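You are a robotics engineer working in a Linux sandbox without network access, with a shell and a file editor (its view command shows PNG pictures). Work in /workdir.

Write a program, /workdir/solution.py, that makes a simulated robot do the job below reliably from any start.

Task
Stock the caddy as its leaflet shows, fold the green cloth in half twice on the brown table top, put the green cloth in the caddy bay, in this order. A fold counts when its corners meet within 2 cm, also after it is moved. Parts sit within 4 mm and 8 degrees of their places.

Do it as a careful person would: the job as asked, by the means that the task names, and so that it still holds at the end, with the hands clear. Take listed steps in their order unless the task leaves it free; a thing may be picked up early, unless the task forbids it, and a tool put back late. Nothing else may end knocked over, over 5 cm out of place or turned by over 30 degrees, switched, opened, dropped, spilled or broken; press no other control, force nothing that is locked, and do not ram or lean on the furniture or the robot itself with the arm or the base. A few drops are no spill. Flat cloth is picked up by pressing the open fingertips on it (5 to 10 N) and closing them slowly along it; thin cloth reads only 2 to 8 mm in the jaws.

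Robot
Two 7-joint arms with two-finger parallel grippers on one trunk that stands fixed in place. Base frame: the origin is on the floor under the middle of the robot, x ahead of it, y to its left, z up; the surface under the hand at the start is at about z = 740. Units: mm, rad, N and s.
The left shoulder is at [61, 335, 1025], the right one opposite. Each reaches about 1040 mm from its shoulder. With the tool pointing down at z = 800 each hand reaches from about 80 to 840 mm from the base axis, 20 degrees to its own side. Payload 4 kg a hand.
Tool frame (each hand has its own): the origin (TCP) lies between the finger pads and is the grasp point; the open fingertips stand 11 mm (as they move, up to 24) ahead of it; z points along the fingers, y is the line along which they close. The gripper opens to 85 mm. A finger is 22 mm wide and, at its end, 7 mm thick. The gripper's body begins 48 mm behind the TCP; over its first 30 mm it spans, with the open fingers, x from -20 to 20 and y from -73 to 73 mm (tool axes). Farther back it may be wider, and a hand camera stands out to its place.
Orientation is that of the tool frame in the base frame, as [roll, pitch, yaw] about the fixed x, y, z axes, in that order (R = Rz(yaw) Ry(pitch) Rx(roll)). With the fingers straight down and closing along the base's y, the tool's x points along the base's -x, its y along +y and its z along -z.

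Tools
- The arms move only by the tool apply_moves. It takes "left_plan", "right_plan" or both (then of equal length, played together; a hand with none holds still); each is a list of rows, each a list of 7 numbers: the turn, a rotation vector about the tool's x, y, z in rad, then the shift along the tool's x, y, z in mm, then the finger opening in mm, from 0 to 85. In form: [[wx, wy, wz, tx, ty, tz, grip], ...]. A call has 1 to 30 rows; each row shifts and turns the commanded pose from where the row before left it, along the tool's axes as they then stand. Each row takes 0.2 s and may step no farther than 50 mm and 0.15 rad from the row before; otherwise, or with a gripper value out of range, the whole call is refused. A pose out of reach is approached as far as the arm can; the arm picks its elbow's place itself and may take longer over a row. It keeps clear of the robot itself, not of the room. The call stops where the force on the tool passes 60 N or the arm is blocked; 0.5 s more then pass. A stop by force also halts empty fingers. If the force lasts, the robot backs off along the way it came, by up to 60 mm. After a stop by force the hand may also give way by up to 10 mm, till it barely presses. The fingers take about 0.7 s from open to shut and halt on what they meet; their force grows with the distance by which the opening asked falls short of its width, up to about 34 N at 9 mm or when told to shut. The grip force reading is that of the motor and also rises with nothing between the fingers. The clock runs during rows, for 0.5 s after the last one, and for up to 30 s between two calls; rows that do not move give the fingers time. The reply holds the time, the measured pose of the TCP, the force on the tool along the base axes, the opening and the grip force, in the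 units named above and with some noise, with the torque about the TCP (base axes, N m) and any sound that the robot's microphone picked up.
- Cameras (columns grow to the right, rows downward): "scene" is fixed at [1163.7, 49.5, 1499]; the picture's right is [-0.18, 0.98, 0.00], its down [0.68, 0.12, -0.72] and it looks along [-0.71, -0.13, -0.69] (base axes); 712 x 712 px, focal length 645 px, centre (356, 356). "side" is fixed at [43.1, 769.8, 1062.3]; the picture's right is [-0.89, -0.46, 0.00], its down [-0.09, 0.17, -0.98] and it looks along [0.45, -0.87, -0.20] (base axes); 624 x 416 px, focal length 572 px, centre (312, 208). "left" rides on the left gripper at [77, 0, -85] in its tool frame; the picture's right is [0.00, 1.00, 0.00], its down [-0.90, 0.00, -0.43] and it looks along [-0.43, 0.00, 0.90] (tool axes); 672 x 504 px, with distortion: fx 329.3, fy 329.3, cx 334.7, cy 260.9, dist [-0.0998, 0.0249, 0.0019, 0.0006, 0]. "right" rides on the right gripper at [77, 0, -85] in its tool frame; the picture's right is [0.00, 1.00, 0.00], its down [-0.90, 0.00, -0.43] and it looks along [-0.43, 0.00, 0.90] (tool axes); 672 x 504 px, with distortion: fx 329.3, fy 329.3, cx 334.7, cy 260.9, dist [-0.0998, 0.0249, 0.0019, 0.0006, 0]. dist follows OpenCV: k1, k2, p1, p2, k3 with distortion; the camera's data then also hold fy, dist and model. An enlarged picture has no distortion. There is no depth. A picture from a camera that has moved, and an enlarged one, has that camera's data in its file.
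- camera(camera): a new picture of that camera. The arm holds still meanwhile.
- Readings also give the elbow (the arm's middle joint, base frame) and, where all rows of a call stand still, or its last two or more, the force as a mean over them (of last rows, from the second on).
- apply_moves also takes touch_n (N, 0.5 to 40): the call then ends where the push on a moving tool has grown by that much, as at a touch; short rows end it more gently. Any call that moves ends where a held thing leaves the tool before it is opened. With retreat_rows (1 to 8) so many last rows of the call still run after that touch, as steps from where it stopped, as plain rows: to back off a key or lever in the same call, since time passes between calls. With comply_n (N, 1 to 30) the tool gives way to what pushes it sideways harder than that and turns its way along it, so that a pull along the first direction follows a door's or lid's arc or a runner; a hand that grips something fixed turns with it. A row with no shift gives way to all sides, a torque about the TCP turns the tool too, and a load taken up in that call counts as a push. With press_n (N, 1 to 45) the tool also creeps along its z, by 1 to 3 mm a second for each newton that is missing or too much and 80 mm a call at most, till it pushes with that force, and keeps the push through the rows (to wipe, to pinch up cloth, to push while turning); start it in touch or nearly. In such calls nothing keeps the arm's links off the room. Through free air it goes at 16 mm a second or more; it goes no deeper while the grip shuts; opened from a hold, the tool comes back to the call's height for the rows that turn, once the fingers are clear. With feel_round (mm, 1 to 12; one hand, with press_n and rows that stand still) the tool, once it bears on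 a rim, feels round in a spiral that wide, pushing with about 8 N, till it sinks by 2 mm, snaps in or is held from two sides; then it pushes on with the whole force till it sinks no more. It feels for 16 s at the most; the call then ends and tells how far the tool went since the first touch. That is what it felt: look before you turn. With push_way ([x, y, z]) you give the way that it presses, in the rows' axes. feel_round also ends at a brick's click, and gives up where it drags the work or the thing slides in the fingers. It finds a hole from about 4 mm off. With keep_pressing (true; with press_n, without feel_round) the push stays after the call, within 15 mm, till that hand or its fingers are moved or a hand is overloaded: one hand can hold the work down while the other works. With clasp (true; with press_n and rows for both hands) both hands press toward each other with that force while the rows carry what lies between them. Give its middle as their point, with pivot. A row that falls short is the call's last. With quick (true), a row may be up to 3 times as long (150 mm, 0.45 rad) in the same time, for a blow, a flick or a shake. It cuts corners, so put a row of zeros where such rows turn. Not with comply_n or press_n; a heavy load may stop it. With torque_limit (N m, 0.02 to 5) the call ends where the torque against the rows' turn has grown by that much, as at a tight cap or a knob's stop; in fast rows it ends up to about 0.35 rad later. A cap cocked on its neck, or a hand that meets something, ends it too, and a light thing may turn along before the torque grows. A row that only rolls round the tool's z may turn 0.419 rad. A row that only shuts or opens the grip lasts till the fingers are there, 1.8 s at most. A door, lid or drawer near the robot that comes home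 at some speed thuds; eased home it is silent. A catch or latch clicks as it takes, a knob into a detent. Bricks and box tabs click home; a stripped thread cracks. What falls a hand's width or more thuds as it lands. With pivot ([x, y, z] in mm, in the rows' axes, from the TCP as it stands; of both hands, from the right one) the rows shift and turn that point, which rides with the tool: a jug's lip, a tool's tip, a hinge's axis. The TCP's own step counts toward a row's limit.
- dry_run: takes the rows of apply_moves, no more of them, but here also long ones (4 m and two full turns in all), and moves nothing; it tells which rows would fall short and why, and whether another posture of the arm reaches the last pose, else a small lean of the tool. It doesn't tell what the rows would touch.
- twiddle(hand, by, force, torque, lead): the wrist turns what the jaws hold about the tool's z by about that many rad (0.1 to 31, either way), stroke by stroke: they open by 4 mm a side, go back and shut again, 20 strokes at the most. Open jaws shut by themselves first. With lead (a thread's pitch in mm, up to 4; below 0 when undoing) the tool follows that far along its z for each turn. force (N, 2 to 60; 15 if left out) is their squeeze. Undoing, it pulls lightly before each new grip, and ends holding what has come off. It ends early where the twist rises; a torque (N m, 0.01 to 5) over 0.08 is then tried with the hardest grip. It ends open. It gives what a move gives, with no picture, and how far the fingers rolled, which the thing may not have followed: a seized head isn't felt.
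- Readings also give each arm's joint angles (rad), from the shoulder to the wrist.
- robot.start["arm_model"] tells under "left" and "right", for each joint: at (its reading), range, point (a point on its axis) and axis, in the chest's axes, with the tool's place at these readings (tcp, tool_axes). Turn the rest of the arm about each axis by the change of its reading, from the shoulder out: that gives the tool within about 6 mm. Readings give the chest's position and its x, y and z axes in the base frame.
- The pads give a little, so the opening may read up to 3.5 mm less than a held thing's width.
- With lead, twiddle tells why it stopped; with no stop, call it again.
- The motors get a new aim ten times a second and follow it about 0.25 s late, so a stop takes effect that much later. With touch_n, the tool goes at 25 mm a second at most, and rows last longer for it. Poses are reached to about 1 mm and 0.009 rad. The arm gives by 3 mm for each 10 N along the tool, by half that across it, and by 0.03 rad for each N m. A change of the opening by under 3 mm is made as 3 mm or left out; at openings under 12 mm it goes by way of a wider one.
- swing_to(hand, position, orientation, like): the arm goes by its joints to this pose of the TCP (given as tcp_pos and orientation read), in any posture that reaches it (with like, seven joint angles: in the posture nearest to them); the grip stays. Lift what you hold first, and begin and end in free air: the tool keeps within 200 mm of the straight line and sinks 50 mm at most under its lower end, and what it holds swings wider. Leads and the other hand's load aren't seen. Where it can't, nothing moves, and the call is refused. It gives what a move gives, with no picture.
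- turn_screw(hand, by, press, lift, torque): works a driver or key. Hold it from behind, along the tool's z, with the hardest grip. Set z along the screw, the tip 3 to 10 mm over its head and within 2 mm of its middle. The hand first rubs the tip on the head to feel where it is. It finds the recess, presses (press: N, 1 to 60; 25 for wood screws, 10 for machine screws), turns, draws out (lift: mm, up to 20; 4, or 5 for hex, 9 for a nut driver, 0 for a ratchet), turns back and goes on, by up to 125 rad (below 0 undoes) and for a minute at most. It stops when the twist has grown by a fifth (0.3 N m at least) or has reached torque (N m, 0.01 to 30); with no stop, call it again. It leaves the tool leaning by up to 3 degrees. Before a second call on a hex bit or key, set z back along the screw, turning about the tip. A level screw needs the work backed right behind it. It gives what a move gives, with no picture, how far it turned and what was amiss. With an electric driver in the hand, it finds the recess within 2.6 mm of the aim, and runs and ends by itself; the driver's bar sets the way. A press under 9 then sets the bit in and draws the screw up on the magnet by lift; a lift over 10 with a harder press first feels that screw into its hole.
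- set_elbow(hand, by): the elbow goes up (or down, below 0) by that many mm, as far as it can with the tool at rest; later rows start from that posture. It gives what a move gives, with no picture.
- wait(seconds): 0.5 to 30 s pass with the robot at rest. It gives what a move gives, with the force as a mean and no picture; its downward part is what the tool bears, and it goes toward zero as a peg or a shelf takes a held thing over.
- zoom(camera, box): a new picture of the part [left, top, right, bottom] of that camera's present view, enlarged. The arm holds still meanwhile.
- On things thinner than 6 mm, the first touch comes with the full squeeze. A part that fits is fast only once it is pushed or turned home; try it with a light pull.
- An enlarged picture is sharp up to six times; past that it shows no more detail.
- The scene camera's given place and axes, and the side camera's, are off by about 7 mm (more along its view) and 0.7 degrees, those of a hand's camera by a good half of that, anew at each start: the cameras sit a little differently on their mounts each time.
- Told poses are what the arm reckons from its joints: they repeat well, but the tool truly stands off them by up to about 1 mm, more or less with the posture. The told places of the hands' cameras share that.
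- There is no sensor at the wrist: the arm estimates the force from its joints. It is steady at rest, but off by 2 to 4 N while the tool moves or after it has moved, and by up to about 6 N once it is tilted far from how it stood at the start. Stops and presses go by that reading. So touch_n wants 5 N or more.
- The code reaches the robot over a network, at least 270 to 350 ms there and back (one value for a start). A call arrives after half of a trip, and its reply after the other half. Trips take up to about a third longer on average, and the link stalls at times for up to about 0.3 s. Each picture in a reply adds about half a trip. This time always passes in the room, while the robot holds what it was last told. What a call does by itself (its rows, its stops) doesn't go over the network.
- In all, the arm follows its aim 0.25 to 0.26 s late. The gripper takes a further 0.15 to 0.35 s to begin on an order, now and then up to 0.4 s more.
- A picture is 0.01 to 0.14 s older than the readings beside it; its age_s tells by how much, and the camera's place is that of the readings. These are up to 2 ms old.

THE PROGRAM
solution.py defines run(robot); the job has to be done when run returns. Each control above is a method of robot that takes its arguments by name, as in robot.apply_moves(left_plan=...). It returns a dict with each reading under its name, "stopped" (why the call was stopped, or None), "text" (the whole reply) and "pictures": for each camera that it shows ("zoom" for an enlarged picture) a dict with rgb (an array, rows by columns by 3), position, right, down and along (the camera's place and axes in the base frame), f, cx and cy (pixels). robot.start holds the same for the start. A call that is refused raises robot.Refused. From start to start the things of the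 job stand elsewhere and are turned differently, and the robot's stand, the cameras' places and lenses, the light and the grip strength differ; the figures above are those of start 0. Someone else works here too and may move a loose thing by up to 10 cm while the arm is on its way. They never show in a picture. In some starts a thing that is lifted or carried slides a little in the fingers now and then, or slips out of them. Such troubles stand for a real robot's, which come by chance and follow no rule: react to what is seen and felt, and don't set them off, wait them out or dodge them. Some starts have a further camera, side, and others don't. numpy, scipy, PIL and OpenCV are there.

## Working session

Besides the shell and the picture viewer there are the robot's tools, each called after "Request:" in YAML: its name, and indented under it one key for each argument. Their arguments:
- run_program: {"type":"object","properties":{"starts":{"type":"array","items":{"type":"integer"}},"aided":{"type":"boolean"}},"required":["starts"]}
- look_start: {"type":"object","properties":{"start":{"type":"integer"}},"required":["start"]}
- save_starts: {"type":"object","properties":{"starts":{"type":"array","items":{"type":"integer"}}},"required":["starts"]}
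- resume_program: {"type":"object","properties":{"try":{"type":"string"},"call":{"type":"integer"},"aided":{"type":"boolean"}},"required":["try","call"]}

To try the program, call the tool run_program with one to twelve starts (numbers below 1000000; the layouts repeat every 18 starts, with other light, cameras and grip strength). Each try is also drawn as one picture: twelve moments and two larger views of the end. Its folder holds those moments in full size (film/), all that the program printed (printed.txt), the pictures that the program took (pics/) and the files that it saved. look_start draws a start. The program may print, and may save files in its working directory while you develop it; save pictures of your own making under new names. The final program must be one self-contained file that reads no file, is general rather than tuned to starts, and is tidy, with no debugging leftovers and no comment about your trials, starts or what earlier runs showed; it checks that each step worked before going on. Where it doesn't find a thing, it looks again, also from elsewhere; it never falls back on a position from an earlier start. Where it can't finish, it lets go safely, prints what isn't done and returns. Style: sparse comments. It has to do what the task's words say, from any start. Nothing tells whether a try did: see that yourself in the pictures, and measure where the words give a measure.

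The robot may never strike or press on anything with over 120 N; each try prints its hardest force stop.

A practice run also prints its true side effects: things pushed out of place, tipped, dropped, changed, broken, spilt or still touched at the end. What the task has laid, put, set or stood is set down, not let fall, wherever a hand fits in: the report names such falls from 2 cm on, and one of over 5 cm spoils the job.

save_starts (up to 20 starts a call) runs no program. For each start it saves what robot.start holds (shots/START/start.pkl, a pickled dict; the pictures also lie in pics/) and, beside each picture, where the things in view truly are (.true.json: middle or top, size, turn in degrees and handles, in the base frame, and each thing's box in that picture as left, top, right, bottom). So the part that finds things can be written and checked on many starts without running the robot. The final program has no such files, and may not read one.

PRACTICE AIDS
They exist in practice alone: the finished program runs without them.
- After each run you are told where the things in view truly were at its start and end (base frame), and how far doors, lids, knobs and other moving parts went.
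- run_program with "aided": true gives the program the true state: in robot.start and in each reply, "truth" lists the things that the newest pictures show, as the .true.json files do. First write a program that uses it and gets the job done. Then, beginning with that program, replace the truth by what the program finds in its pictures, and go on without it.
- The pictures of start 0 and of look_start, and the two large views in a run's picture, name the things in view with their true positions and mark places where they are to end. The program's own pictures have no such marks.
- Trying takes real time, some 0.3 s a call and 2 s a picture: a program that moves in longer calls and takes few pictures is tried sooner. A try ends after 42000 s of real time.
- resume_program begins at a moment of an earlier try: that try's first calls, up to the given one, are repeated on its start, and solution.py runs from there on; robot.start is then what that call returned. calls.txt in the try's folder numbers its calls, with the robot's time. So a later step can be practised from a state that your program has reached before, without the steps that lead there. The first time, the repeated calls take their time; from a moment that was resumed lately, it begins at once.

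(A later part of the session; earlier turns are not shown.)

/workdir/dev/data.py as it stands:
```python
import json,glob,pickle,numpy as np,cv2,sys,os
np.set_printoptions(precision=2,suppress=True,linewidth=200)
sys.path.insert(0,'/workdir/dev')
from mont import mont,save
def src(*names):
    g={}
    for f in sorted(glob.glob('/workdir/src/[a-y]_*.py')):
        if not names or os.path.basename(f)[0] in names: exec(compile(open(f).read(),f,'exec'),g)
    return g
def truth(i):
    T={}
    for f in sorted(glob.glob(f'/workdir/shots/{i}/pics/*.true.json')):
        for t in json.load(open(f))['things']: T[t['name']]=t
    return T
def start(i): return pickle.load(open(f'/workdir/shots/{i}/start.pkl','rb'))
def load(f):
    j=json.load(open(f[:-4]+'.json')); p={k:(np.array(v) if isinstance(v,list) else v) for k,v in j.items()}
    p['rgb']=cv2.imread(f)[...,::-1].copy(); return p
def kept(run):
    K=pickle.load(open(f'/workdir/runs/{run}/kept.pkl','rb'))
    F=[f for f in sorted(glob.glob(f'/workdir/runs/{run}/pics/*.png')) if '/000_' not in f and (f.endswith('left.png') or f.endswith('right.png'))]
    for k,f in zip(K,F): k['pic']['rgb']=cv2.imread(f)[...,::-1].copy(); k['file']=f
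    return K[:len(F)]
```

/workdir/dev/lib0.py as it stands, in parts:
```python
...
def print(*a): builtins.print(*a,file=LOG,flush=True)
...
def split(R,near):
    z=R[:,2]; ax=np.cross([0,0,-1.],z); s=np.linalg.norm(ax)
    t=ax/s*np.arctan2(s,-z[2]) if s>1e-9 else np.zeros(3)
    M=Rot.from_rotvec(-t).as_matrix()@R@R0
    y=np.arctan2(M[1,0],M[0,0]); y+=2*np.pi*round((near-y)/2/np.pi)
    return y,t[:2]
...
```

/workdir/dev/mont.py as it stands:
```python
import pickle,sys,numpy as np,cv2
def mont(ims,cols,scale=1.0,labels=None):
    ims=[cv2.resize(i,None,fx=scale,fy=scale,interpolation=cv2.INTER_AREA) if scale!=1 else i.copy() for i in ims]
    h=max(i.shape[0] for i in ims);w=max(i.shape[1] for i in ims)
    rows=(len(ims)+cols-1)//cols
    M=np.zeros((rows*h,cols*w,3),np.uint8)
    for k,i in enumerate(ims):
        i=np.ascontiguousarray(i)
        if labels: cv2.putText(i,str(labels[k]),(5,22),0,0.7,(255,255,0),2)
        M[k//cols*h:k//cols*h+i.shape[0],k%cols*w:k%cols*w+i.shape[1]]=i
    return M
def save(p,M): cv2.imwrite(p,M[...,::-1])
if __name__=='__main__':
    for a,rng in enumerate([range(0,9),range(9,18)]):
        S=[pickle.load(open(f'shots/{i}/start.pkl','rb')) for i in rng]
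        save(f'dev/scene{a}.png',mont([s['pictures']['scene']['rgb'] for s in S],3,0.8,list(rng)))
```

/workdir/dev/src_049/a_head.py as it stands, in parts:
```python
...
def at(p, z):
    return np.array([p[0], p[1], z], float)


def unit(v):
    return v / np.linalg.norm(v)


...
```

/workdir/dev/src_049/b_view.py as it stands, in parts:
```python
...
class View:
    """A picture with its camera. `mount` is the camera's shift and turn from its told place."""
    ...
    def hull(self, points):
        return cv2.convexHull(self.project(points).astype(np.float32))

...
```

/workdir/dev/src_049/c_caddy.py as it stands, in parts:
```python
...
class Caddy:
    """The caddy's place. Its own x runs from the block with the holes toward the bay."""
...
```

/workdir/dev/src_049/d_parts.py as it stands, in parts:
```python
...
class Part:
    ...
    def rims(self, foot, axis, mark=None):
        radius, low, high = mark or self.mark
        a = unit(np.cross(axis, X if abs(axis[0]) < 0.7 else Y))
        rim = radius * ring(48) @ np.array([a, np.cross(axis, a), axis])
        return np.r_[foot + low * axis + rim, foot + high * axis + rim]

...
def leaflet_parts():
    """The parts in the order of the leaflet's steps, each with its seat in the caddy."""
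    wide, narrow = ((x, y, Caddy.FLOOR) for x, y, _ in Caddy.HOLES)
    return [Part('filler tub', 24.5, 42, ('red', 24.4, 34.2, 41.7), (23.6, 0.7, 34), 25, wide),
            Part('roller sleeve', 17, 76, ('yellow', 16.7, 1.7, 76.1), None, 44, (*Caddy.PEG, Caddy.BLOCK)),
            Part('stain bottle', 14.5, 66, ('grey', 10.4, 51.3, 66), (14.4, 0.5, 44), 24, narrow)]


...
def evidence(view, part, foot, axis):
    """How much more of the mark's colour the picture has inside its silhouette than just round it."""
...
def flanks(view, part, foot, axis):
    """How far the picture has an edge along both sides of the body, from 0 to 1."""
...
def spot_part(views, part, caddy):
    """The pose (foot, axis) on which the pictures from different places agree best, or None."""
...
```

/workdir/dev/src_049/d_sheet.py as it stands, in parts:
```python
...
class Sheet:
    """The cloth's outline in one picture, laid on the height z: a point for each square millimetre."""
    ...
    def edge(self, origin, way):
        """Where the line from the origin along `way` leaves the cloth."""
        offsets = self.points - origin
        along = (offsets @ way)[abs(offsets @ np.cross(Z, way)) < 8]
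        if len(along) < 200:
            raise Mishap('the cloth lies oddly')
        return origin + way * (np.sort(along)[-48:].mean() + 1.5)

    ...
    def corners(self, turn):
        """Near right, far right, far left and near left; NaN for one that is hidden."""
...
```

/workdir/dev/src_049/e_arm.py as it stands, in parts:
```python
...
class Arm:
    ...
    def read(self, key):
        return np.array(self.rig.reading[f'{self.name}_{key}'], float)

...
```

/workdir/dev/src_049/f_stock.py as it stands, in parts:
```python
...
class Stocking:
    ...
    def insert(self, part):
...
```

View /workdir/runs/051_start435/film.png

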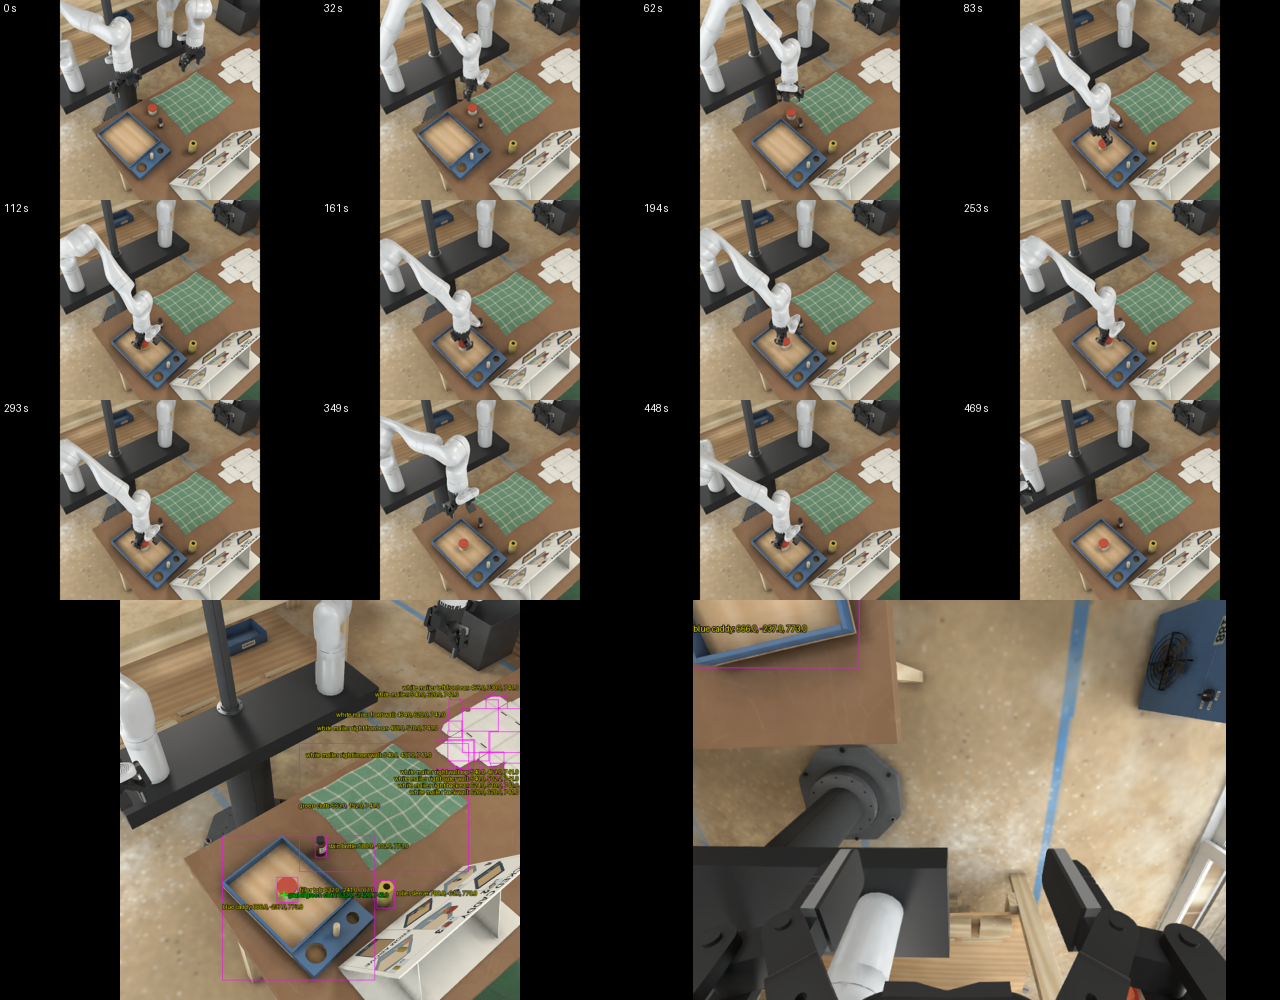

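```bash
cd /workdir
cat > dev/t85.py <<'E'
import sys,glob,re,ast,numpy as np
np.set_printoptions(precision=0,suppress=True,linewidth=220)
for r in sorted(glob.glob(f'runs/{sys.argv[1]}_*')):
    L=open(r+'/log.txt').read().splitlines()
    P=[l for l in L if l.startswith('PLAN')]
    if not P: continue
    v=ast.literal_eval('['+P[-1][5:].replace('] [','], [')+']'); across=np.array(v[0]); inward=np.array([across[1],-across[0]]); middle=np.array(v[1])
    i0=max(i for i,l in enumerate(L[:L.index(P[-1])]) if l.startswith('clamped'))
    base=None; row=[]; top=[]
    for l in L[i0:]:
        m=re.match(r'(\w+) (\[\[.*\]\]) \[',l)
        if not m: continue
        C=np.array(ast.literal_eval(m[2]),float)[:,:2]; Q=np.c_[(C-middle)@inward,(C-middle)@across]
        b=Q[2:].mean(0)
        if base is None: base=b; row.append('base %4.1f,%5.1f top0 %4.1f,%6.1f |'%(*b,*Q[:2].mean(0)))
        elif m[1] not in ('pushed','hung','over','laid','bay','clamped'): row.append('%2.0f,%2.0f'%tuple(b-base))
        if m[1] in ('down','leftoff','opened','fold2'): top.append('%s %4.1f,%4.1f'%(m[1],*(Q[:2].mean(0)-base)))
        if m[1]=='fold2': top.append('REL %4.1f,%4.1f'%tuple(Q[:2].mean(0)-b))
        if m[1]=='bay': d=C[:2].mean(0)-C[2:].mean(0); top.append('bay %4.1f,%4.1f'%(-d[1],d[0]))
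    print(r[-3:],int(r[-3:])%18,*row); print('       ',' | '.join(top),[l.strip()[:9] for l in L if l.startswith('  off')])
print('arrived pressed closed pinched arc0..6 down leftoff opened fold2   (inward, across)')
E
python3 dev/t85.py 051; grep -A32 PLAN runs/051_start455/log.txt | grep -E '  at|miss|pinch ' | cut -c1-150
```

```text
439 7 base  1.5,183.7 top0  2.7,-180.0 |  0, 0  0, 0  4,-4  4,-4  4,-4  6,-1  7,-0  7,-0  7,-0  6,-1  5,-1  5,-1  5,-1  5,-1  5,-1
        down  7.3,-7.5 | leftoff  3.6,-6.5 | opened -0.4,-4.1 | fold2 -1.1, 0.3 | REL -6.2, 1.0 | bay -3.0, 0.5 ['off -0.50']
441 9 base  0.4,184.2 top0 -1.5,-179.5 |  0, 0  1,-1  5,-4  5,-4  5,-4  6,-3  6,-2  6,-2  6,-2  6,-2  5,-1  5,-1  5,-1  5,-1  5,-1
        down  3.9,-9.0 | leftoff  3.9,-9.0 | opened  1.8,-4.8 | fold2  0.1,-3.5 | REL -5.2,-2.3 | bay  1.0, 1.5 ['off 0.668']
445 13 base  1.7,184.3 top0  2.1,-179.6 |  0, 0  0, 0  3,-4  3,-4  3,-4  5,-1  5,-1  5,-1  5,-1  5,-1  4,-0  4,-0  4,-0  5,-0  5,-0
        down  5.8,-8.2 | leftoff  5.8,-8.2 | opened  3.7,-4.0 | fold2  1.9,-2.2 | REL -2.7,-1.9 | bay  3.0, 3.0 ['off 0.512']
449 17 base -0.1,181.6 top0 -3.1,-181.8 |  0, 0  0, 0  3,-4  6,-7  6,-7  9,-3  9,-2 10,-1 10,-1 10,-1  8,-2  8,-2  7,-2  7,-2  7,-2
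        down  2.6,-3.6 | leftoff -0.7,-2.1 | opened -2.8, 5.1 | fold2 -3.4, 5.5 | REL -10.8, 7.4 | bay -4.0,13.0 ['off -0.14']
450 0 base  1.5,183.8 top0 -0.2,-180.0 |  0, 0  0,-1  5,-6  5,-6  5,-6  8,-2  8,-1  8,-1  8,-1  8,-1  7,-1  7,-1  7,-2  7,-1  7,-1
        down  6.3,-7.6 | leftoff  2.3,-8.2 | opened -2.2,-2.4 | fold2 -3.8,-1.6 | REL -11.1,-0.2 | bay -8.0, 3.5 ['off -1.02']
451 1 base -0.5,181.9 top0 -0.4,-180.8 |  0, 0  0, 0 -0,-1 -0,-1 -0,-1  2, 2  2, 2  2, 2  2, 2 -1, 2 -6, 1 -6, 1 -7,-0 -7,-0 -7,-0
        down  7.2,-6.9 | leftoff  0.1,-3.5 | opened -2.6,-2.5 | fold2 -4.9,-0.8 | REL  1.6,-0.7 | bay  5.5, 2.0 ['off -0.93']
452 2 base  1.0,180.9 top0 -5.0,-182.0 |  0, 0  0, 0  4,-3  4,-3  4,-3  7, 0  7, 1  7, 1  7, 1  7, 1  7, 1  7, 1  7, 1  7, 1  7, 1
        down  1.6,-3.8 | leftoff -2.0,-3.3 | opened -4.4, 5.4 | fold2 -6.3, 5.1 | REL -13.3, 4.1 | bay -6.0, 9.5 ['off 0.176']
455 5 base  2.4,183.4 top0 -3.9,-180.2 |  0, 0  0,-1  7,-7  7,-7  7,-7 10,-2 11,-0 11,-0 11,-0 11,-0 11, 0 11, 0 11,-0 11, 0 12, 0
        down  1.4,-9.4 | leftoff -5.1,-6.8 | opened -5.7, 0.7 | fold2 -7.5, 3.0 | REL -19.1, 2.8 | bay -13.5, 4.5 ['off -1.95']
457 7 base -0.5,180.5 top0 -4.3,-182.8 |  0, 0  0, 0  4,-3  4,-3  4,-3  7, 1  8, 2  8, 2  8, 2  7, 2  6, 3  6, 3  6, 3  6, 3  6, 3
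        down  4.0,-2.9 | leftoff -0.0,-3.0 | opened -0.2, 4.5 | fold2 -2.0, 6.3 | REL -8.1, 3.2 | bay  1.5,11.5 ['off -0.82']
469 1 base -1.1,182.9 top0 -1.6,-180.0 |  0, 0  0, 0  1,-3  1,-3  1,-3  3,-1  3,-1  3,-1  3,-1  3,-1  3,-1  3,-1  3,-1  3,-1  3,-1
        down  9.1,-9.7 | leftoff -0.6,-6.2 | opened  0.1,-0.5 | fold2 -1.2, 1.3 | REL -3.8, 1.9 | bay  3.0, 5.5 ['off -1.01']
473 5 base -1.6,180.6 top0 -2.9,-183.1 |  0, 0  0, 0  4,-3  4,-3  4,-3  7, 0  7, 0  7, 0  7, 0  7, 0  6, 1  6, 1  5, 1  6, 1  6, 1
        down  7.7,-3.8 | leftoff  2.9,-2.1 | opened  1.6, 5.3 | fold2  0.7, 7.7 | REL -5.2, 6.7 | bay -0.5, 8.0 ['off -0.15']
arrived pressed closed pinched arc0..6 down leftoff opened fold2   (inward, across)
  at [483.1 -54.8 758.6]
  at [488.1 -26.7 765.6]
pinch left [488.1 -26.7 765.6] F [-3.3 -4.4  9.2] w 11.2 28.6
  miss [-0.4  0.5 -0.9] [ 0.2  0.7 -0.2] [-2.4 -0.1 -2.9] [ 4.9 -1.1 -1.9]
  miss [-1.  -0.6  0.1] [-0.  -1.2 -0.3] [-3.8 -2.2 -2.8] [ 5.4 -2.9  0.4]
  miss [ 0.4  0.2 -0.4] [ 1.6 -0.2  0.5] [-3.8  0.2 -2.9] [ 4.5 -3.7  0.6]
  miss [-0.5  0.2  0.7] [-0.1 -0.1 -0.2] [-5.3  0.3 -2.6] [ 3.9 -4.  -1. ]
  miss [ 1.2  0.3 -0.8] [-0.6  0.5  0.4] [-2.7 -1.3 -1.6] [ 6.4 -3.7 -1.6]
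  miss [0.4 0.4 0. ] [ 0.2 -0.2 -0.2] [-3.1  0.3 -3.7] [ 2.7 -3.3 -0.9]
  miss [-0.   0.2 -0.5] [-0.4 -0.5 -0.1] [-4.6  0.7 -1.6] [ 4.4 -0.7  0. ]
```

```bash
cd /workdir
cat > dev/t86.py <<'E'
import sys; sys.path.insert(0,'dev')
from data import *
ims=[];lab=[]
for n in sys.argv[1:]:
    K=kept(f'051_start{n}')
    i=[j for j,k in enumerate(K) if k['hand']=='left' and k['width']<14]
    for j in i+[i[-1]+1]:
        ims.append(cv2.resize(K[j]['pic']['rgb'],(504,378))); lab.append(f"{n} {j} {K[j]['pos'].round()}")
save('dev/a.png',mont(ims,3,1,lab))
E
python3 dev/t86.py 455
python3 - <<'E'
import sys,glob,re,ast,numpy as np
np.set_printoptions(precision=1,suppress=True,linewidth=220)
for r in sorted(glob.glob('/workdir/runs/051_*')):
    L=open(r+'/log.txt').read().splitlines()
    P=[l for l in L if l.startswith('PLAN')]
    if not P: continue
    v=ast.literal_eval('['+P[-1][5:].replace('] [','], [')+']'); across=np.array(v[0]); inward=np.array([across[1],-across[0]]); middle=np.array(v[1]); S=np.array(v[5])
    f=lambda C:np.c_[(C-middle)@inward,(C-middle)@across]
    g=lambda t:f(np.array(ast.literal_eval(re.match(r'(\w+) (\[\[.*\]\]) \[',[l for l in L if l.startswith(t)][0])[2]),float)[:,:2]+.0)
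    print(r[-3:],'seen',f(S).ravel(),'fold1',g('fold1').ravel(),'clamped',g('clamped')[:2].ravel(),[l.strip() for l in L if 'overhang' in l][0])
E
```

```text
439 seen [   0.  -184.7  150.8 -168.4  150.4  198.2   -0.   183.8] fold1 [  -1.6 -185.3    3.3 -177.4    2.5  186.9    0.5  180.5] clamped [   0.2 -184.     5.1 -176.1] overhang 27.5 0.0
441 seen [   0.  -186.3  147.2 -170.   149.5  196.8    0.   183.1] fold1 [  -4.4 -184.    -1.7 -175.5    1.9  187.5   -1.1  180.9] clamped [  -3.4 -183.8    0.3 -175.2] overhang 27.6 0.0
445 seen [  -0.  -186.6  149.9 -169.6  150.4  197.4   -0.   183.6] fold1 [  -0.6 -184.6    3.1 -175.9    2.7  187.5    0.7  181.1] clamped [   0.2 -183.4    4.  -175.7] overhang 30.2 0.01
449 seen [  -0.  -183.   142.9 -175.5  151.   192.    -0.   181.3] fold1 [  -5.3 -186.7   -1.8 -177.     0.9  184.8   -1.2  178.4] clamped [  -5.5 -185.7   -0.7 -177.9] overhang 22.7 -0.01
450 seen [  -0.  -182.5  147.7 -171.2  150.9  195.5    0.   182.5] fold1 [  -3.4 -185.5    0.2 -175.9    2.5  187.     0.5  180.6] clamped [  -2.5 -184.4    2.1 -175.5] overhang 25.7 -0.0
451 seen [   0.  -182.4  147.3 -167.4  150.3  193.7   -0.   182.2] fold1 [  -3.6 -186.4    0.2 -178.7    0.7  184.2   -1.6  179.7] clamped [  -1.9 -184.1    1.1 -177.5] overhang 26.5 -0.01
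452 seen [   0.  -183.3  142.1 -175.6  150.5  191.7   -0.   180.9] fold1 [  -5.7 -187.7   -3.2 -177.2    2.9  184.8   -1.   177.1] clamped [  -6.8 -186.8   -3.2 -177.2] overhang 23.9 -0.0
455 seen [   0.  -181.3  145.2 -171.5  150.5  195.8   -0.   183.2] fold1 [  -6.6 -185.6   -3.  -176.     3.4  186.6    1.3  180.3] clamped [  -5.8 -184.5   -2.  -175.8] overhang 23.6 -0.0
457 seen [  -0.1 -181.9  144.4 -173.5  150.5  193.2   -0.   181.5] fold1 [  -4.9 -187.9   -1.5 -178.3    0.4  183.7   -1.5  177.3] clamped [  -6.1 -187.1   -2.4 -178.4] overhang 24.0 -0.01
469 seen [  -0.  -181.7  147.3 -167.9  150.1  193.5    0.   181.7] fold1 [  -3.4 -184.4   -1.4 -178.    -0.3  184.5   -1.8  181.2] clamped [  -2.6 -183.2   -0.6 -176.8] overhang 23.1 0.0
473 seen [   0.  -183.7  146.5 -173.   150.6  195.    -0.   182. ] fold1 [  -4.7 -187.9   -2.  -179.4   -0.6  183.8   -2.6  177.3] clamped [  -4.8 -187.    -1.  -179.2] overhang 23.9 -0.01
```

View /workdir/dev/a.png

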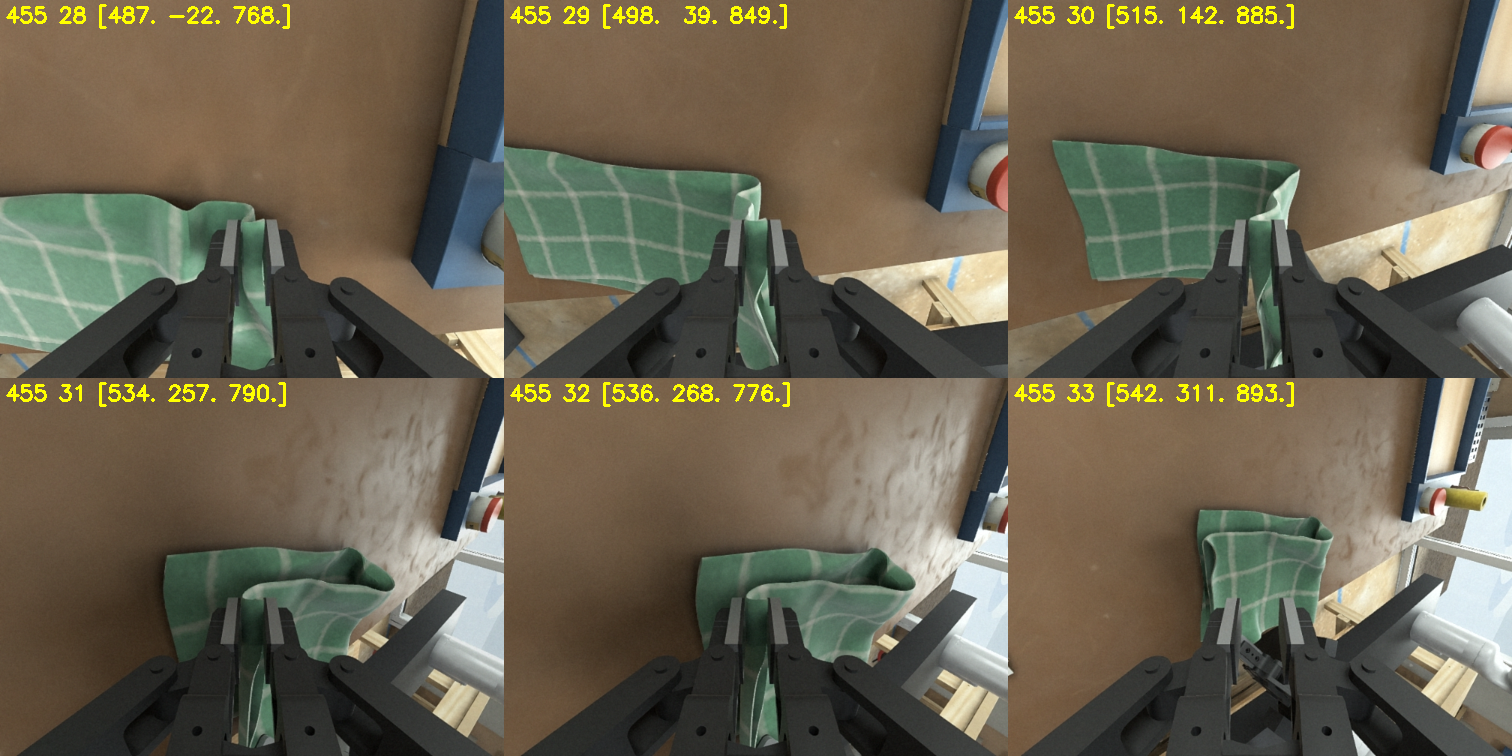

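```bash
cd /workdir
cat > dev/t87.py <<'E'
import sys,re,ast; sys.path.insert(0,'dev')
from data import *
g=src(); g['note']=lambda *a:None; globals().update(g)
np.set_printoptions(precision=1,suppress=True,linewidth=220)
OUT={}
for r in sorted(glob.glob('runs/051_*')):
    L=open(r+'/log.txt').read().splitlines()
    P=[l for l in L if l.startswith('PLAN')]
    if not P: continue
    v=ast.literal_eval('['+P[-1][5:].replace('] [','], [')+']')
    tr=lambda t:np.array(ast.literal_eval(re.match(r'(\w+) (\[\[.*\]\]) \[',[l for l in L if l.startswith(t)][0])[2]),float)
    K=kept(r[5:]); i=[j for j,k in enumerate(K) if k['hand']=='left' and k['width']<14]
    V=lambda j:View(K[j]['pic'],K[j]['mount'],K[j]['width'])
    jr=[j for j in range(i[0]) if K[j]['hand']=='right' and K[j]['width']>80 and K[j]['pos'][2]>880][-1]
    jl=[j for j in range(jr) if K[j]['hand']=='left'][-1]
    place=at(v[1],740)+70*X
    S=[Sheet(V(j),place,744) for j in (jl,jr,i[2])]
    OUT[r[-3:]]=dict(S=[(s.points,s.corners(-0.16)) for s in S],fold1=tr('fold1'),clamped=tr('clamped'),arc=tr('arc3'),fold2=tr('fold2'),plan=v)
pickle.dump(OUT,open('dev/t87.pkl','wb'))
E
python3 dev/t87.py; cat > dev/t88.py <<'E'
import sys; sys.path.insert(0,'dev')
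from data import *
g=src(); g['note']=lambda *a:None; globals().update(g)
np.set_printoptions(precision=1,suppress=True,linewidth=220)
R=[]
for n,o in pickle.load(open('dev/t87.pkl','rb')).items():
    S=[]
    for p,c in o['S']:
        s=Sheet.__new__(Sheet); s.points=p; S.append(s)
    C,CR,CL=[c for p,c in o['S']]
    across=unit(C[2]-C[1]); inward=np.cross(across,Z); f=lambda p:np.array([p@inward,p@across])
    T=o['fold1']; top=T[:2].mean(0); base=T[2:].mean(0); mid=o['arc'][2:].mean(0); top2=o['clamped'][:2].mean(0)
    e=lambda s,c,k:np.mean([s.edge(c-d*inward-k*50*across,k*across) for d in range(50,111,15)],0)
    a2=unit(CL[2]-CL[3]); a1=unit(C[2]-C[3])
    row=[(base-top)@inward,*f(top2-C[1]),*f(top2-CR[1]),(top2-e(S[0],C[1],-1))@across,(top2-e(S[1],C[1],-1))@across,*f(base-C[2]),*f(base-C[3]),*f(mid-CL[2]),*f(mid-CL[3]),57.3*np.cross(a1,a2)[2],*f(CL[3]-C[3]),*f(mid-base)]
    R.append(row); print(n,' '.join('%6.1f'%x for x in row))
print('      skew | top-C1 (left) | top-C1 (right)| edge L, R  | base-C2      | base-C3     | mid-CL2      | mid-CL3    | rot | seen move | true move')
R=np.array(R); print('   ',' '.join('%6.1f'%x for x in np.nanmean(R,0))); print('   ',' '.join('%6.1f'%x for x in np.nanstd(R,0)))
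E
python3 dev/t88.py
```

```text
439   -2.0 -146.7  -11.1 -150.8  -12.6  -10.0   -9.6 -150.5  -13.9   -0.3   -2.0 -149.5   -3.9   -0.3   -0.2   -3.1    6.7   -2.3    6.7   -0.4
441   -1.7 -147.4  -10.0 -152.1  -12.6   -9.1   -9.7 -150.5  -13.3   -1.1   -0.4 -149.1   -6.0   -1.6   -0.2   -2.6    6.9   -2.2    6.4   -1.9
445   -2.6 -146.4   -9.9 -151.1  -12.4   -8.9   -9.4 -149.9  -13.2    0.1   -1.2 -148.3   -6.6    nan    nan    nan    nan    nan    4.8   -1.2
449   -7.1 -144.7   -9.2 -152.1  -12.1   -8.5   -8.3 -152.2  -13.6   -1.5   -1.1 -149.7   -1.1   -0.1    0.1   -4.3    8.5   -2.5    9.9   -1.2
450   -2.7 -146.5   -9.6 -152.3  -10.4   -8.5   -7.6 -150.6  -13.1    0.0   -0.6 -148.9   -2.0    0.4    0.1   -4.0    8.0   -1.7    8.3   -1.1
451   -4.9 -146.2  -14.1 -151.2  -16.5  -12.6  -11.7 -152.4  -13.0   -2.0   -1.9 -150.8   -8.2   -2.5   -0.9   -1.4    2.2    0.9    1.7    1.8
452   -5.4 -145.5   -9.5 -151.5  -12.2   -8.4   -8.6 -150.4  -14.1   -0.4   -1.4 -148.2   -1.5   -0.1    0.1   -4.2    6.6   -0.3    6.9    1.2
455   -1.5 -147.4  -10.5 -150.7   -9.6   -9.7   -7.9 -149.7  -14.4    0.6   -1.7 -148.7    2.2    0.9   -0.5   -5.8   10.4   -1.5   10.7   -0.2
457   -5.9 -147.2  -11.2 -153.3  -12.7  -10.3   -9.6 -152.0  -15.1   -1.7   -2.5 -149.9   -1.4    nan    nan    nan    nan    nan    7.7    2.5
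469   -4.1 -147.6  -12.9 -151.1  -14.2  -11.2  -10.2 -152.5  -11.6   -2.4   -0.4 -151.9   -7.3   -2.8   -0.2   -1.5    3.6   -0.8    3.1   -0.5
473   -4.8 -148.1  -11.4 -153.1  -14.1  -10.6  -10.5 -153.3  -16.2   -2.8   -3.1 -150.8   -6.4   -2.1   -2.3   -3.4    5.9   -0.6    6.6    0.2
      skew | top-C1 (left) | top-C1 (right)| edge L, R  | base-C2      | base-C3     | mid-CL2      | mid-CL3    | rot | seen move | true move
      -3.9 -146.7  -10.9 -151.7  -12.7   -9.8   -9.4 -151.3  -13.8   -1.0   -1.5 -149.6   -3.8   -0.9   -0.4   -3.4    6.5   -1.2    6.6   -0.1
       1.8    0.9    1.4    0.9    1.8    1.2    1.2    1.2    1.1    1.1    0.8    1.1    3.2    1.3    0.7    1.3    2.3    1.0    2.5    1.3
```

```bash
cd /workdir; cat > dev/t89.py <<'E'
import sys,re,ast; sys.path.insert(0,'dev')
from data import *
g=src(); g['note']=lambda *a:None; globals().update(g)
np.set_printoptions(precision=1,suppress=True,linewidth=220)
R=[]
for r in sorted(glob.glob('runs/04[78]_*'))+sorted(glob.glob('runs/051_*')):
    L=open(r+'/log.txt').read().splitlines()
    if not any(l.startswith('fold2') for l in L): continue
    T=np.array(ast.literal_eval(re.match(r'(\w+) (\[\[.*\]\]) \[',[l for l in L if l.startswith('clamped')][0])[2]),float)
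    K=kept(r[5:]); i=[j for j,k in enumerate(K) if k['hand']=='left' and k['width']<14]
    V=lambda j:View(K[j]['pic'],K[j]['mount'],K[j]['width'])
    jr=[j for j in range(i[0]) if K[j]['hand']=='right' and K[j]['width']>80 and K[j]['pos'][2]>880][-1]
    jl=[j for j in range(jr) if K[j]['hand']=='left'][-1]
    S=[Sheet(V(j),at(T.mean(0),740)+70*X,744) for j in (jl,jr)]; C=S[0].corners(0)
    across=unit(C[2]-C[1]); inward=np.cross(across,Z); f=lambda p:np.array([p@inward,p@across])
    top=T[:2].mean(0); base=T[2:].mean(0)
    e=lambda s,c,k:np.mean([s.edge(c-d*inward-k*50*across,k*across) for d in range(50,111,15)],0)
    row=[*f(top-C[0]),*f(top-C[1]),*f(top-C[3]),(top-C[2])@across,(top-e(S[0],C[1],-1))@across,(top-e(S[1],C[1],-1))@across,*f(base-C[3]),(top-(C[1]+C[2])/2)@across]
    R.append(row); print(r[5:8],r[-3:],' '.join('%6.1f'%x for x in row))
print('         top-C0       | top-C1      | top-C3      | -C2  | edge L, R   | base-C3    | crease middle')
R=np.array(R); np.save('dev/t89.npy',R); print('       ',' '.join('%6.1f'%x for x in np.nanmean(R,0))); print('       ',' '.join('%6.1f'%x for x in np.nanstd(R,0)))
print('mix',np.std(R[:,5]+R[:,8])/2,np.std(R[:,5]+R[:,7])/2,np.std(R[:,11]+R[:,8])/2)
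E
python3 dev/t89.py
python3 - <<'E'
import glob,re,ast,numpy as np
for r in sorted(glob.glob('/workdir/runs/051_*')):
    L=open(r+'/log.txt').read().splitlines()
    if not any(l.startswith('fold2') for l in L): continue
    i=[k for k,l in enumerate(L) if l.startswith('fold2')][0]; out=[]
    for l in L[i:]:
        m=re.match(r'(fold2|pushed|bay) (\[\[.*\]\]) \[',l)
        if m:
            C=np.array(ast.literal_eval(m[2]),float); d=C[:2].mean(0)-C[2:].mean(0)
            a={'fold2':-0.18,'pushed':0,'bay':-np.pi/2}[m[1]]
            out.append('%s %4.1f,%4.1f'%(m[1],d[0]*np.cos(a)+d[1]*np.sin(a),-d[0]*np.sin(a)+d[1]*np.cos(a)))
        m=re.match(r'FLAP (\w+) (.*)',l)
        if m:
            C=np.array(ast.literal_eval(m[2]),float); d=C[:2].mean(0)-C[2:].mean(0); out.append('%s %4.1f,%4.1f'%(m[1],d[2],d[0]))
    print(r[-3:],' | '.join(out))
E
```

```text
439 fold2 -6.3, 0.9 | pushed -7.0, 0.0 | clamp -7.5, 3.5 | hung -6.5, 3.0 | over -9.0, 1.0 | laid -9.0, 2.5 | bay -3.0, 0.5
441 fold2 -5.1,-2.5 | pushed -5.5, 0.5 | clamp -6.5, 2.5 | hung -5.0, 2.0 | over -5.0, 0.0 | laid -4.5, 0.5 | bay  1.0, 1.5
445 fold2 -2.7,-2.0 | pushed -2.0, 3.5 | clamp -2.5, 3.5 | hung -1.5, 4.5 | over -0.5, 3.5 | laid -1.0, 4.5 | bay  3.0, 3.0
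449 fold2 -11.0, 7.2 | pushed -9.5, 8.0 | clamp -12.5,11.0 | hung -12.5,10.5 | over -12.5, 9.0 | laid -13.0,10.5 | bay -4.0,13.0
450 fold2 -11.1,-0.5 | pushed -10.5, 1.0 | clamp -12.5, 4.0 | hung -11.5, 3.5 | over -12.0, 2.0 | laid -12.0, 7.0 | bay -8.0, 3.5
451 fold2  1.7,-0.7 | pushed  0.0, 0.0 | clamp  0.5, 0.5 | hung  1.5, 1.0 | over  1.0, 0.0 | laid  0.0, 2.0 | bay  5.5, 2.0
452 fold2 -13.4, 3.7 | pushed -12.5, 3.5 | clamp -15.5, 6.5 | hung -13.5, 7.0 | over -13.5, 6.0 | laid -15.0,10.5 | bay -6.0, 9.5
455 fold2 -19.2, 2.1 | pushed -17.0, 1.0 | clamp -18.0, 9.5 | hung -18.0, 8.5 | over -17.5, 8.0 | laid -19.0,11.5 | bay -13.5, 4.5
457 fold2 -8.2, 3.1 | pushed -7.5, 3.5 | clamp -7.0, 8.0 | hung -6.5, 8.0 | over -7.0, 6.5 | laid -9.5, 8.5 | bay  1.5,11.5
469 fold2 -3.9, 1.8 | pushed -4.5, 1.5 | clamp -4.0, 4.0 | hung -2.0, 2.5 | over -2.5, 3.5 | laid -3.5, 6.5 | bay  3.0, 5.5
473 fold2 -5.3, 6.7 | pushed -5.0, 7.5 | clamp -4.0,10.0 | hung -3.0, 9.0 | over -4.0, 7.5 | laid -5.5, 8.5 | bay -0.5, 8.0Traceback (most recent call last):
  File "/workdir/dev/t89.py", line 7, in <module>
    L=open(r+'/log.txt').read().splitlines()
      ~~~~^^^^^^^^^^^^^^
FileNotFoundError: [Errno 2] No such file or directory: 'runs/047_start421/log.txt'
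```

```bash
cd /workdir; ls runs/047_start421 runs/043_* | head -20; sed -i "s#runs/04\[78\]_\*#runs/04[38]_*#" dev/t89.py; python3 dev/t89.py
```

```text
runs/043_start378:
calls.txt
film
film.png
kept.pkl
log.txt
pics
printed.txt
solution.py

runs/043_start379:
calls.txt
film
film.png
kept.pkl
log.txt
pics
printed.txt
solution.py

043 378    0.2    2.6 -148.3  -11.8    2.6 -364.4 -378.1   -9.7   -9.3    2.9   -0.7 -194.9
043 379   -1.1    2.5 -150.0  -14.8    0.4 -362.4 -375.0  -11.0  -10.6    1.7    0.5 -194.9
043 380   -2.0    3.3 -151.7   -9.7   -0.6 -362.5 -377.0   -8.0   -8.5    0.4    0.7 -193.3
043 381   -1.8    1.7 -148.8  -10.4    1.3 -362.5 -378.6   -9.2   -7.7   -0.5    0.1 -194.5
043 382    0.4    5.0 -149.3  -10.2    0.9 -362.2 -377.6   -8.8   -9.2   -1.4    0.6 -193.9
043 383    0.2    3.1 -147.5   -9.8    3.4 -362.5 -376.2   -8.0   -8.8    1.7    1.7 -193.0
043 390   -0.1    3.4 -148.3  -10.0    2.6 -362.4 -377.5   -9.0   -8.5    3.0    0.2 -193.8
043 391    1.3    4.2 -147.8  -12.0    3.1 -365.1 -379.6  -10.7   -8.2    3.0   -1.4 -195.8
043 392    0.3    6.8 -149.5   -8.6    1.1 -361.5 -375.5   -6.7   -7.5    0.5    1.6 -192.1
043 393    1.3    5.4 -150.9   -8.6   -1.5 -363.6 -378.7   -8.5   -9.3   -0.0   -0.1 -193.7
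043 394   -2.2    0.2 -148.5  -11.2    2.6 -364.9 -379.1  -10.2   -9.9    1.1   -1.1 -195.2
043 395    0.7    6.7 -148.8   -8.2    2.1 -361.3 -375.3   -6.9   -8.5    3.2    2.2 -191.8
048 421    2.0    6.7 -149.7   -9.3    0.8 -362.1 -376.3   -7.8   -8.7   -0.5    1.4 -192.8
048 423   -0.9    0.7 -146.9  -11.1    4.4 -363.7 -378.4   -9.5   -8.5    2.5   -0.5 -194.7
048 424   -3.5    1.0 -148.3  -10.4    1.8 -364.0 -378.9   -9.7   -8.7    0.5   -0.8 -194.7
048 425    0.8    6.4 -149.1   -9.0    1.9 -361.7 -375.5   -7.2   -9.0    1.5    1.7 -192.3
048 429    1.3    3.7 -149.1  -11.1    2.4 -364.9 -379.2   -9.8  -10.5   -0.4   -1.3 -195.2
048 430   -1.6    1.5 -149.7  -11.8    0.9 -364.4 -378.0  -10.1   -8.1    1.2   -1.6 -194.9
048 431   -4.2    2.0 -147.6  -12.5    2.9 -365.2 -379.8  -10.4   -8.4   -1.9   -2.2 -196.2
048 432   -0.3    6.0 -151.1   -9.0    0.1 -361.5 -376.0   -7.2   -8.4    1.0    2.2 -192.5
048 433   -0.3    5.3 -147.0  -12.2    3.6 -360.7 -373.9   -9.1   -9.6    1.5    2.5 -193.0
048 434   -8.0   -0.7 -147.0  -10.9    3.3 -363.6 -377.9   -9.5   -7.9    1.6   -0.4 -194.4
048 435    2.2    3.6 -149.2  -11.7    1.2 -364.6 -378.9  -10.3  -10.3   -0.3   -0.5 -195.3
048 437   -2.7    1.9 -149.1  -11.8    1.7 -364.7 -378.4  -10.4   -9.2    1.6   -1.5 -195.1
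051 439    2.5    4.8 -147.9  -11.6    2.6 -364.0 -378.1   -9.9   -9.3    1.2   -0.2 -194.9
051 441   -1.4    6.7 -148.8  -10.2    0.4 -362.4 -377.1   -8.7   -9.4    0.4    1.4 -193.7
051 445    2.3    7.1 -147.9  -10.4    2.4 -363.2 -377.1   -8.7   -9.1    1.8    0.6 -193.8
051 449   -3.5    1.4 -146.1   -9.6    4.8 -362.6 -377.1   -8.2   -8.0    0.1    0.7 -193.3
051 450   -0.2    2.5 -147.8   -9.8    2.9 -362.4 -376.9   -8.3   -7.3    1.5    1.3 -193.3
051 451   -0.3    1.6 -147.6  -14.4    2.6 -362.8 -375.8  -12.3  -11.3   -0.5   -0.1 -195.1
051 452   -5.3    1.4 -146.9   -9.9    3.1 -362.4 -377.2   -8.1   -8.2    1.2    0.6 -193.5
051 455   -3.5    0.9 -148.9  -10.9    1.6 -363.7 -378.0   -9.5   -7.6    2.1   -0.0 -194.4
051 457   -4.2   -1.0 -148.6  -11.9    1.9 -364.1 -378.6  -10.1   -9.2   -0.3   -0.8 -195.3
051 469   -1.6    1.6 -148.9  -13.2    1.2 -361.6 -374.6  -11.0  -10.0   -1.0    1.3 -193.9
051 473   -3.1    0.7 -149.5  -11.8    1.4 -364.6 -379.8  -10.4  -10.3   -1.1   -1.0 -195.8
         top-C0       | top-C1      | top-C3      | -C2  | edge L, R   | base-C3    | crease middle
          -1.0    3.2 -148.6  -10.9    1.9 -363.1 -377.4   -9.2   -8.9    0.8    0.2 -194.1
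           2.3    2.3    1.2    1.5    1.3    1.2    1.5    1.3    0.9    1.3    1.2    1.1
mix 0.8335138499311873 1.111519186226305 0.8532802866346357
```

```bash
cd /workdir
python3 - <<'E'
import glob,re,numpy as np
n=0
for f in sorted(glob.glob('/workdir/runs/*/log.txt')):
    L=open(f).read().splitlines(); seen=False
    for i,l in enumerate(L):
        m=re.match(r'  caddy \[(.*)\]',l)
        if m:
            seen=True; v=np.array(m[1].split(),float)
            if np.hypot(*v[:2])>25: print(f[14:-8],v,[x[:32] for x in L[:i] if x.startswith('STEP')][-1:])
    n+=seen
print(n)
E
cat > dev/t90.py <<'E'
import sys; sys.path.insert(0,'dev')
from data import *
g=src(); g['note']=print; globals().update(g)
K=kept('051_start435'); ims=[]
V=[View(K[j]['pic'],K[j]['mount'],K[j]['width']) for j in (14,15,16)]
part=leaflet_parts()[1]; T=K[16]['truth']; c=T['blue caddy']; caddy=Caddy(*c['centre'][:2],np.radians(98+90))
foot=at(T['roller sleeve']['centre'],740)
pose=spot_part(V,part,caddy); print(pose)
for v in V:
    print([round(evidence(v,part,*p),2) for p in ((foot,Z),pose)],[round(flanks(v,part,*p),2) for p in ((foot,Z),pose)])
    im=v.rgb.astype(np.uint8).copy()
    for p,col in (((foot,Z),(255,0,0)),(pose,(0,0,255))): cv2.polylines(im,[v.hull(part.rims(*p)).astype(np.int32)],True,col,1)
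    ims.append(im)
save('dev/a.png',mont(ims,3,0.8,['a','b','c']))
E
python3 dev/t90.py
```

```text
022_start167 [ -6.6 -62.8   0. ] []
023_start193 [-49.8   6.1   0. ] ['STEP seat the stain bottle t 73.']
038_start337 [-69.5 -20.5   0. ] ['STEP seat the filler tub t 26.4 ']
041_start360 [-74.7  -9.9   0. ] []
051_start435 [80.7 35.   0. ] ['STEP seat the filler tub t 26.2 ']
051_start473 [-85.4   2.5   0. ] ['STEP seat the filler tub t 28.0 ']
222
    flat roller [0.34 0.94 0.  ] 0.77 1.08
    lean roller 0.0 0.0 [ 0.31  0.86 -0.41]
(array([810.27,   0.05, 757.  ]), array([-0.35, -0.94,  0.  ]))
[0.0, 0.0] [0.0, 0.0]
[0.93, 0.71] [1.0, 0.13]
[0.89, 0.81] [0.37, 0.0]
```

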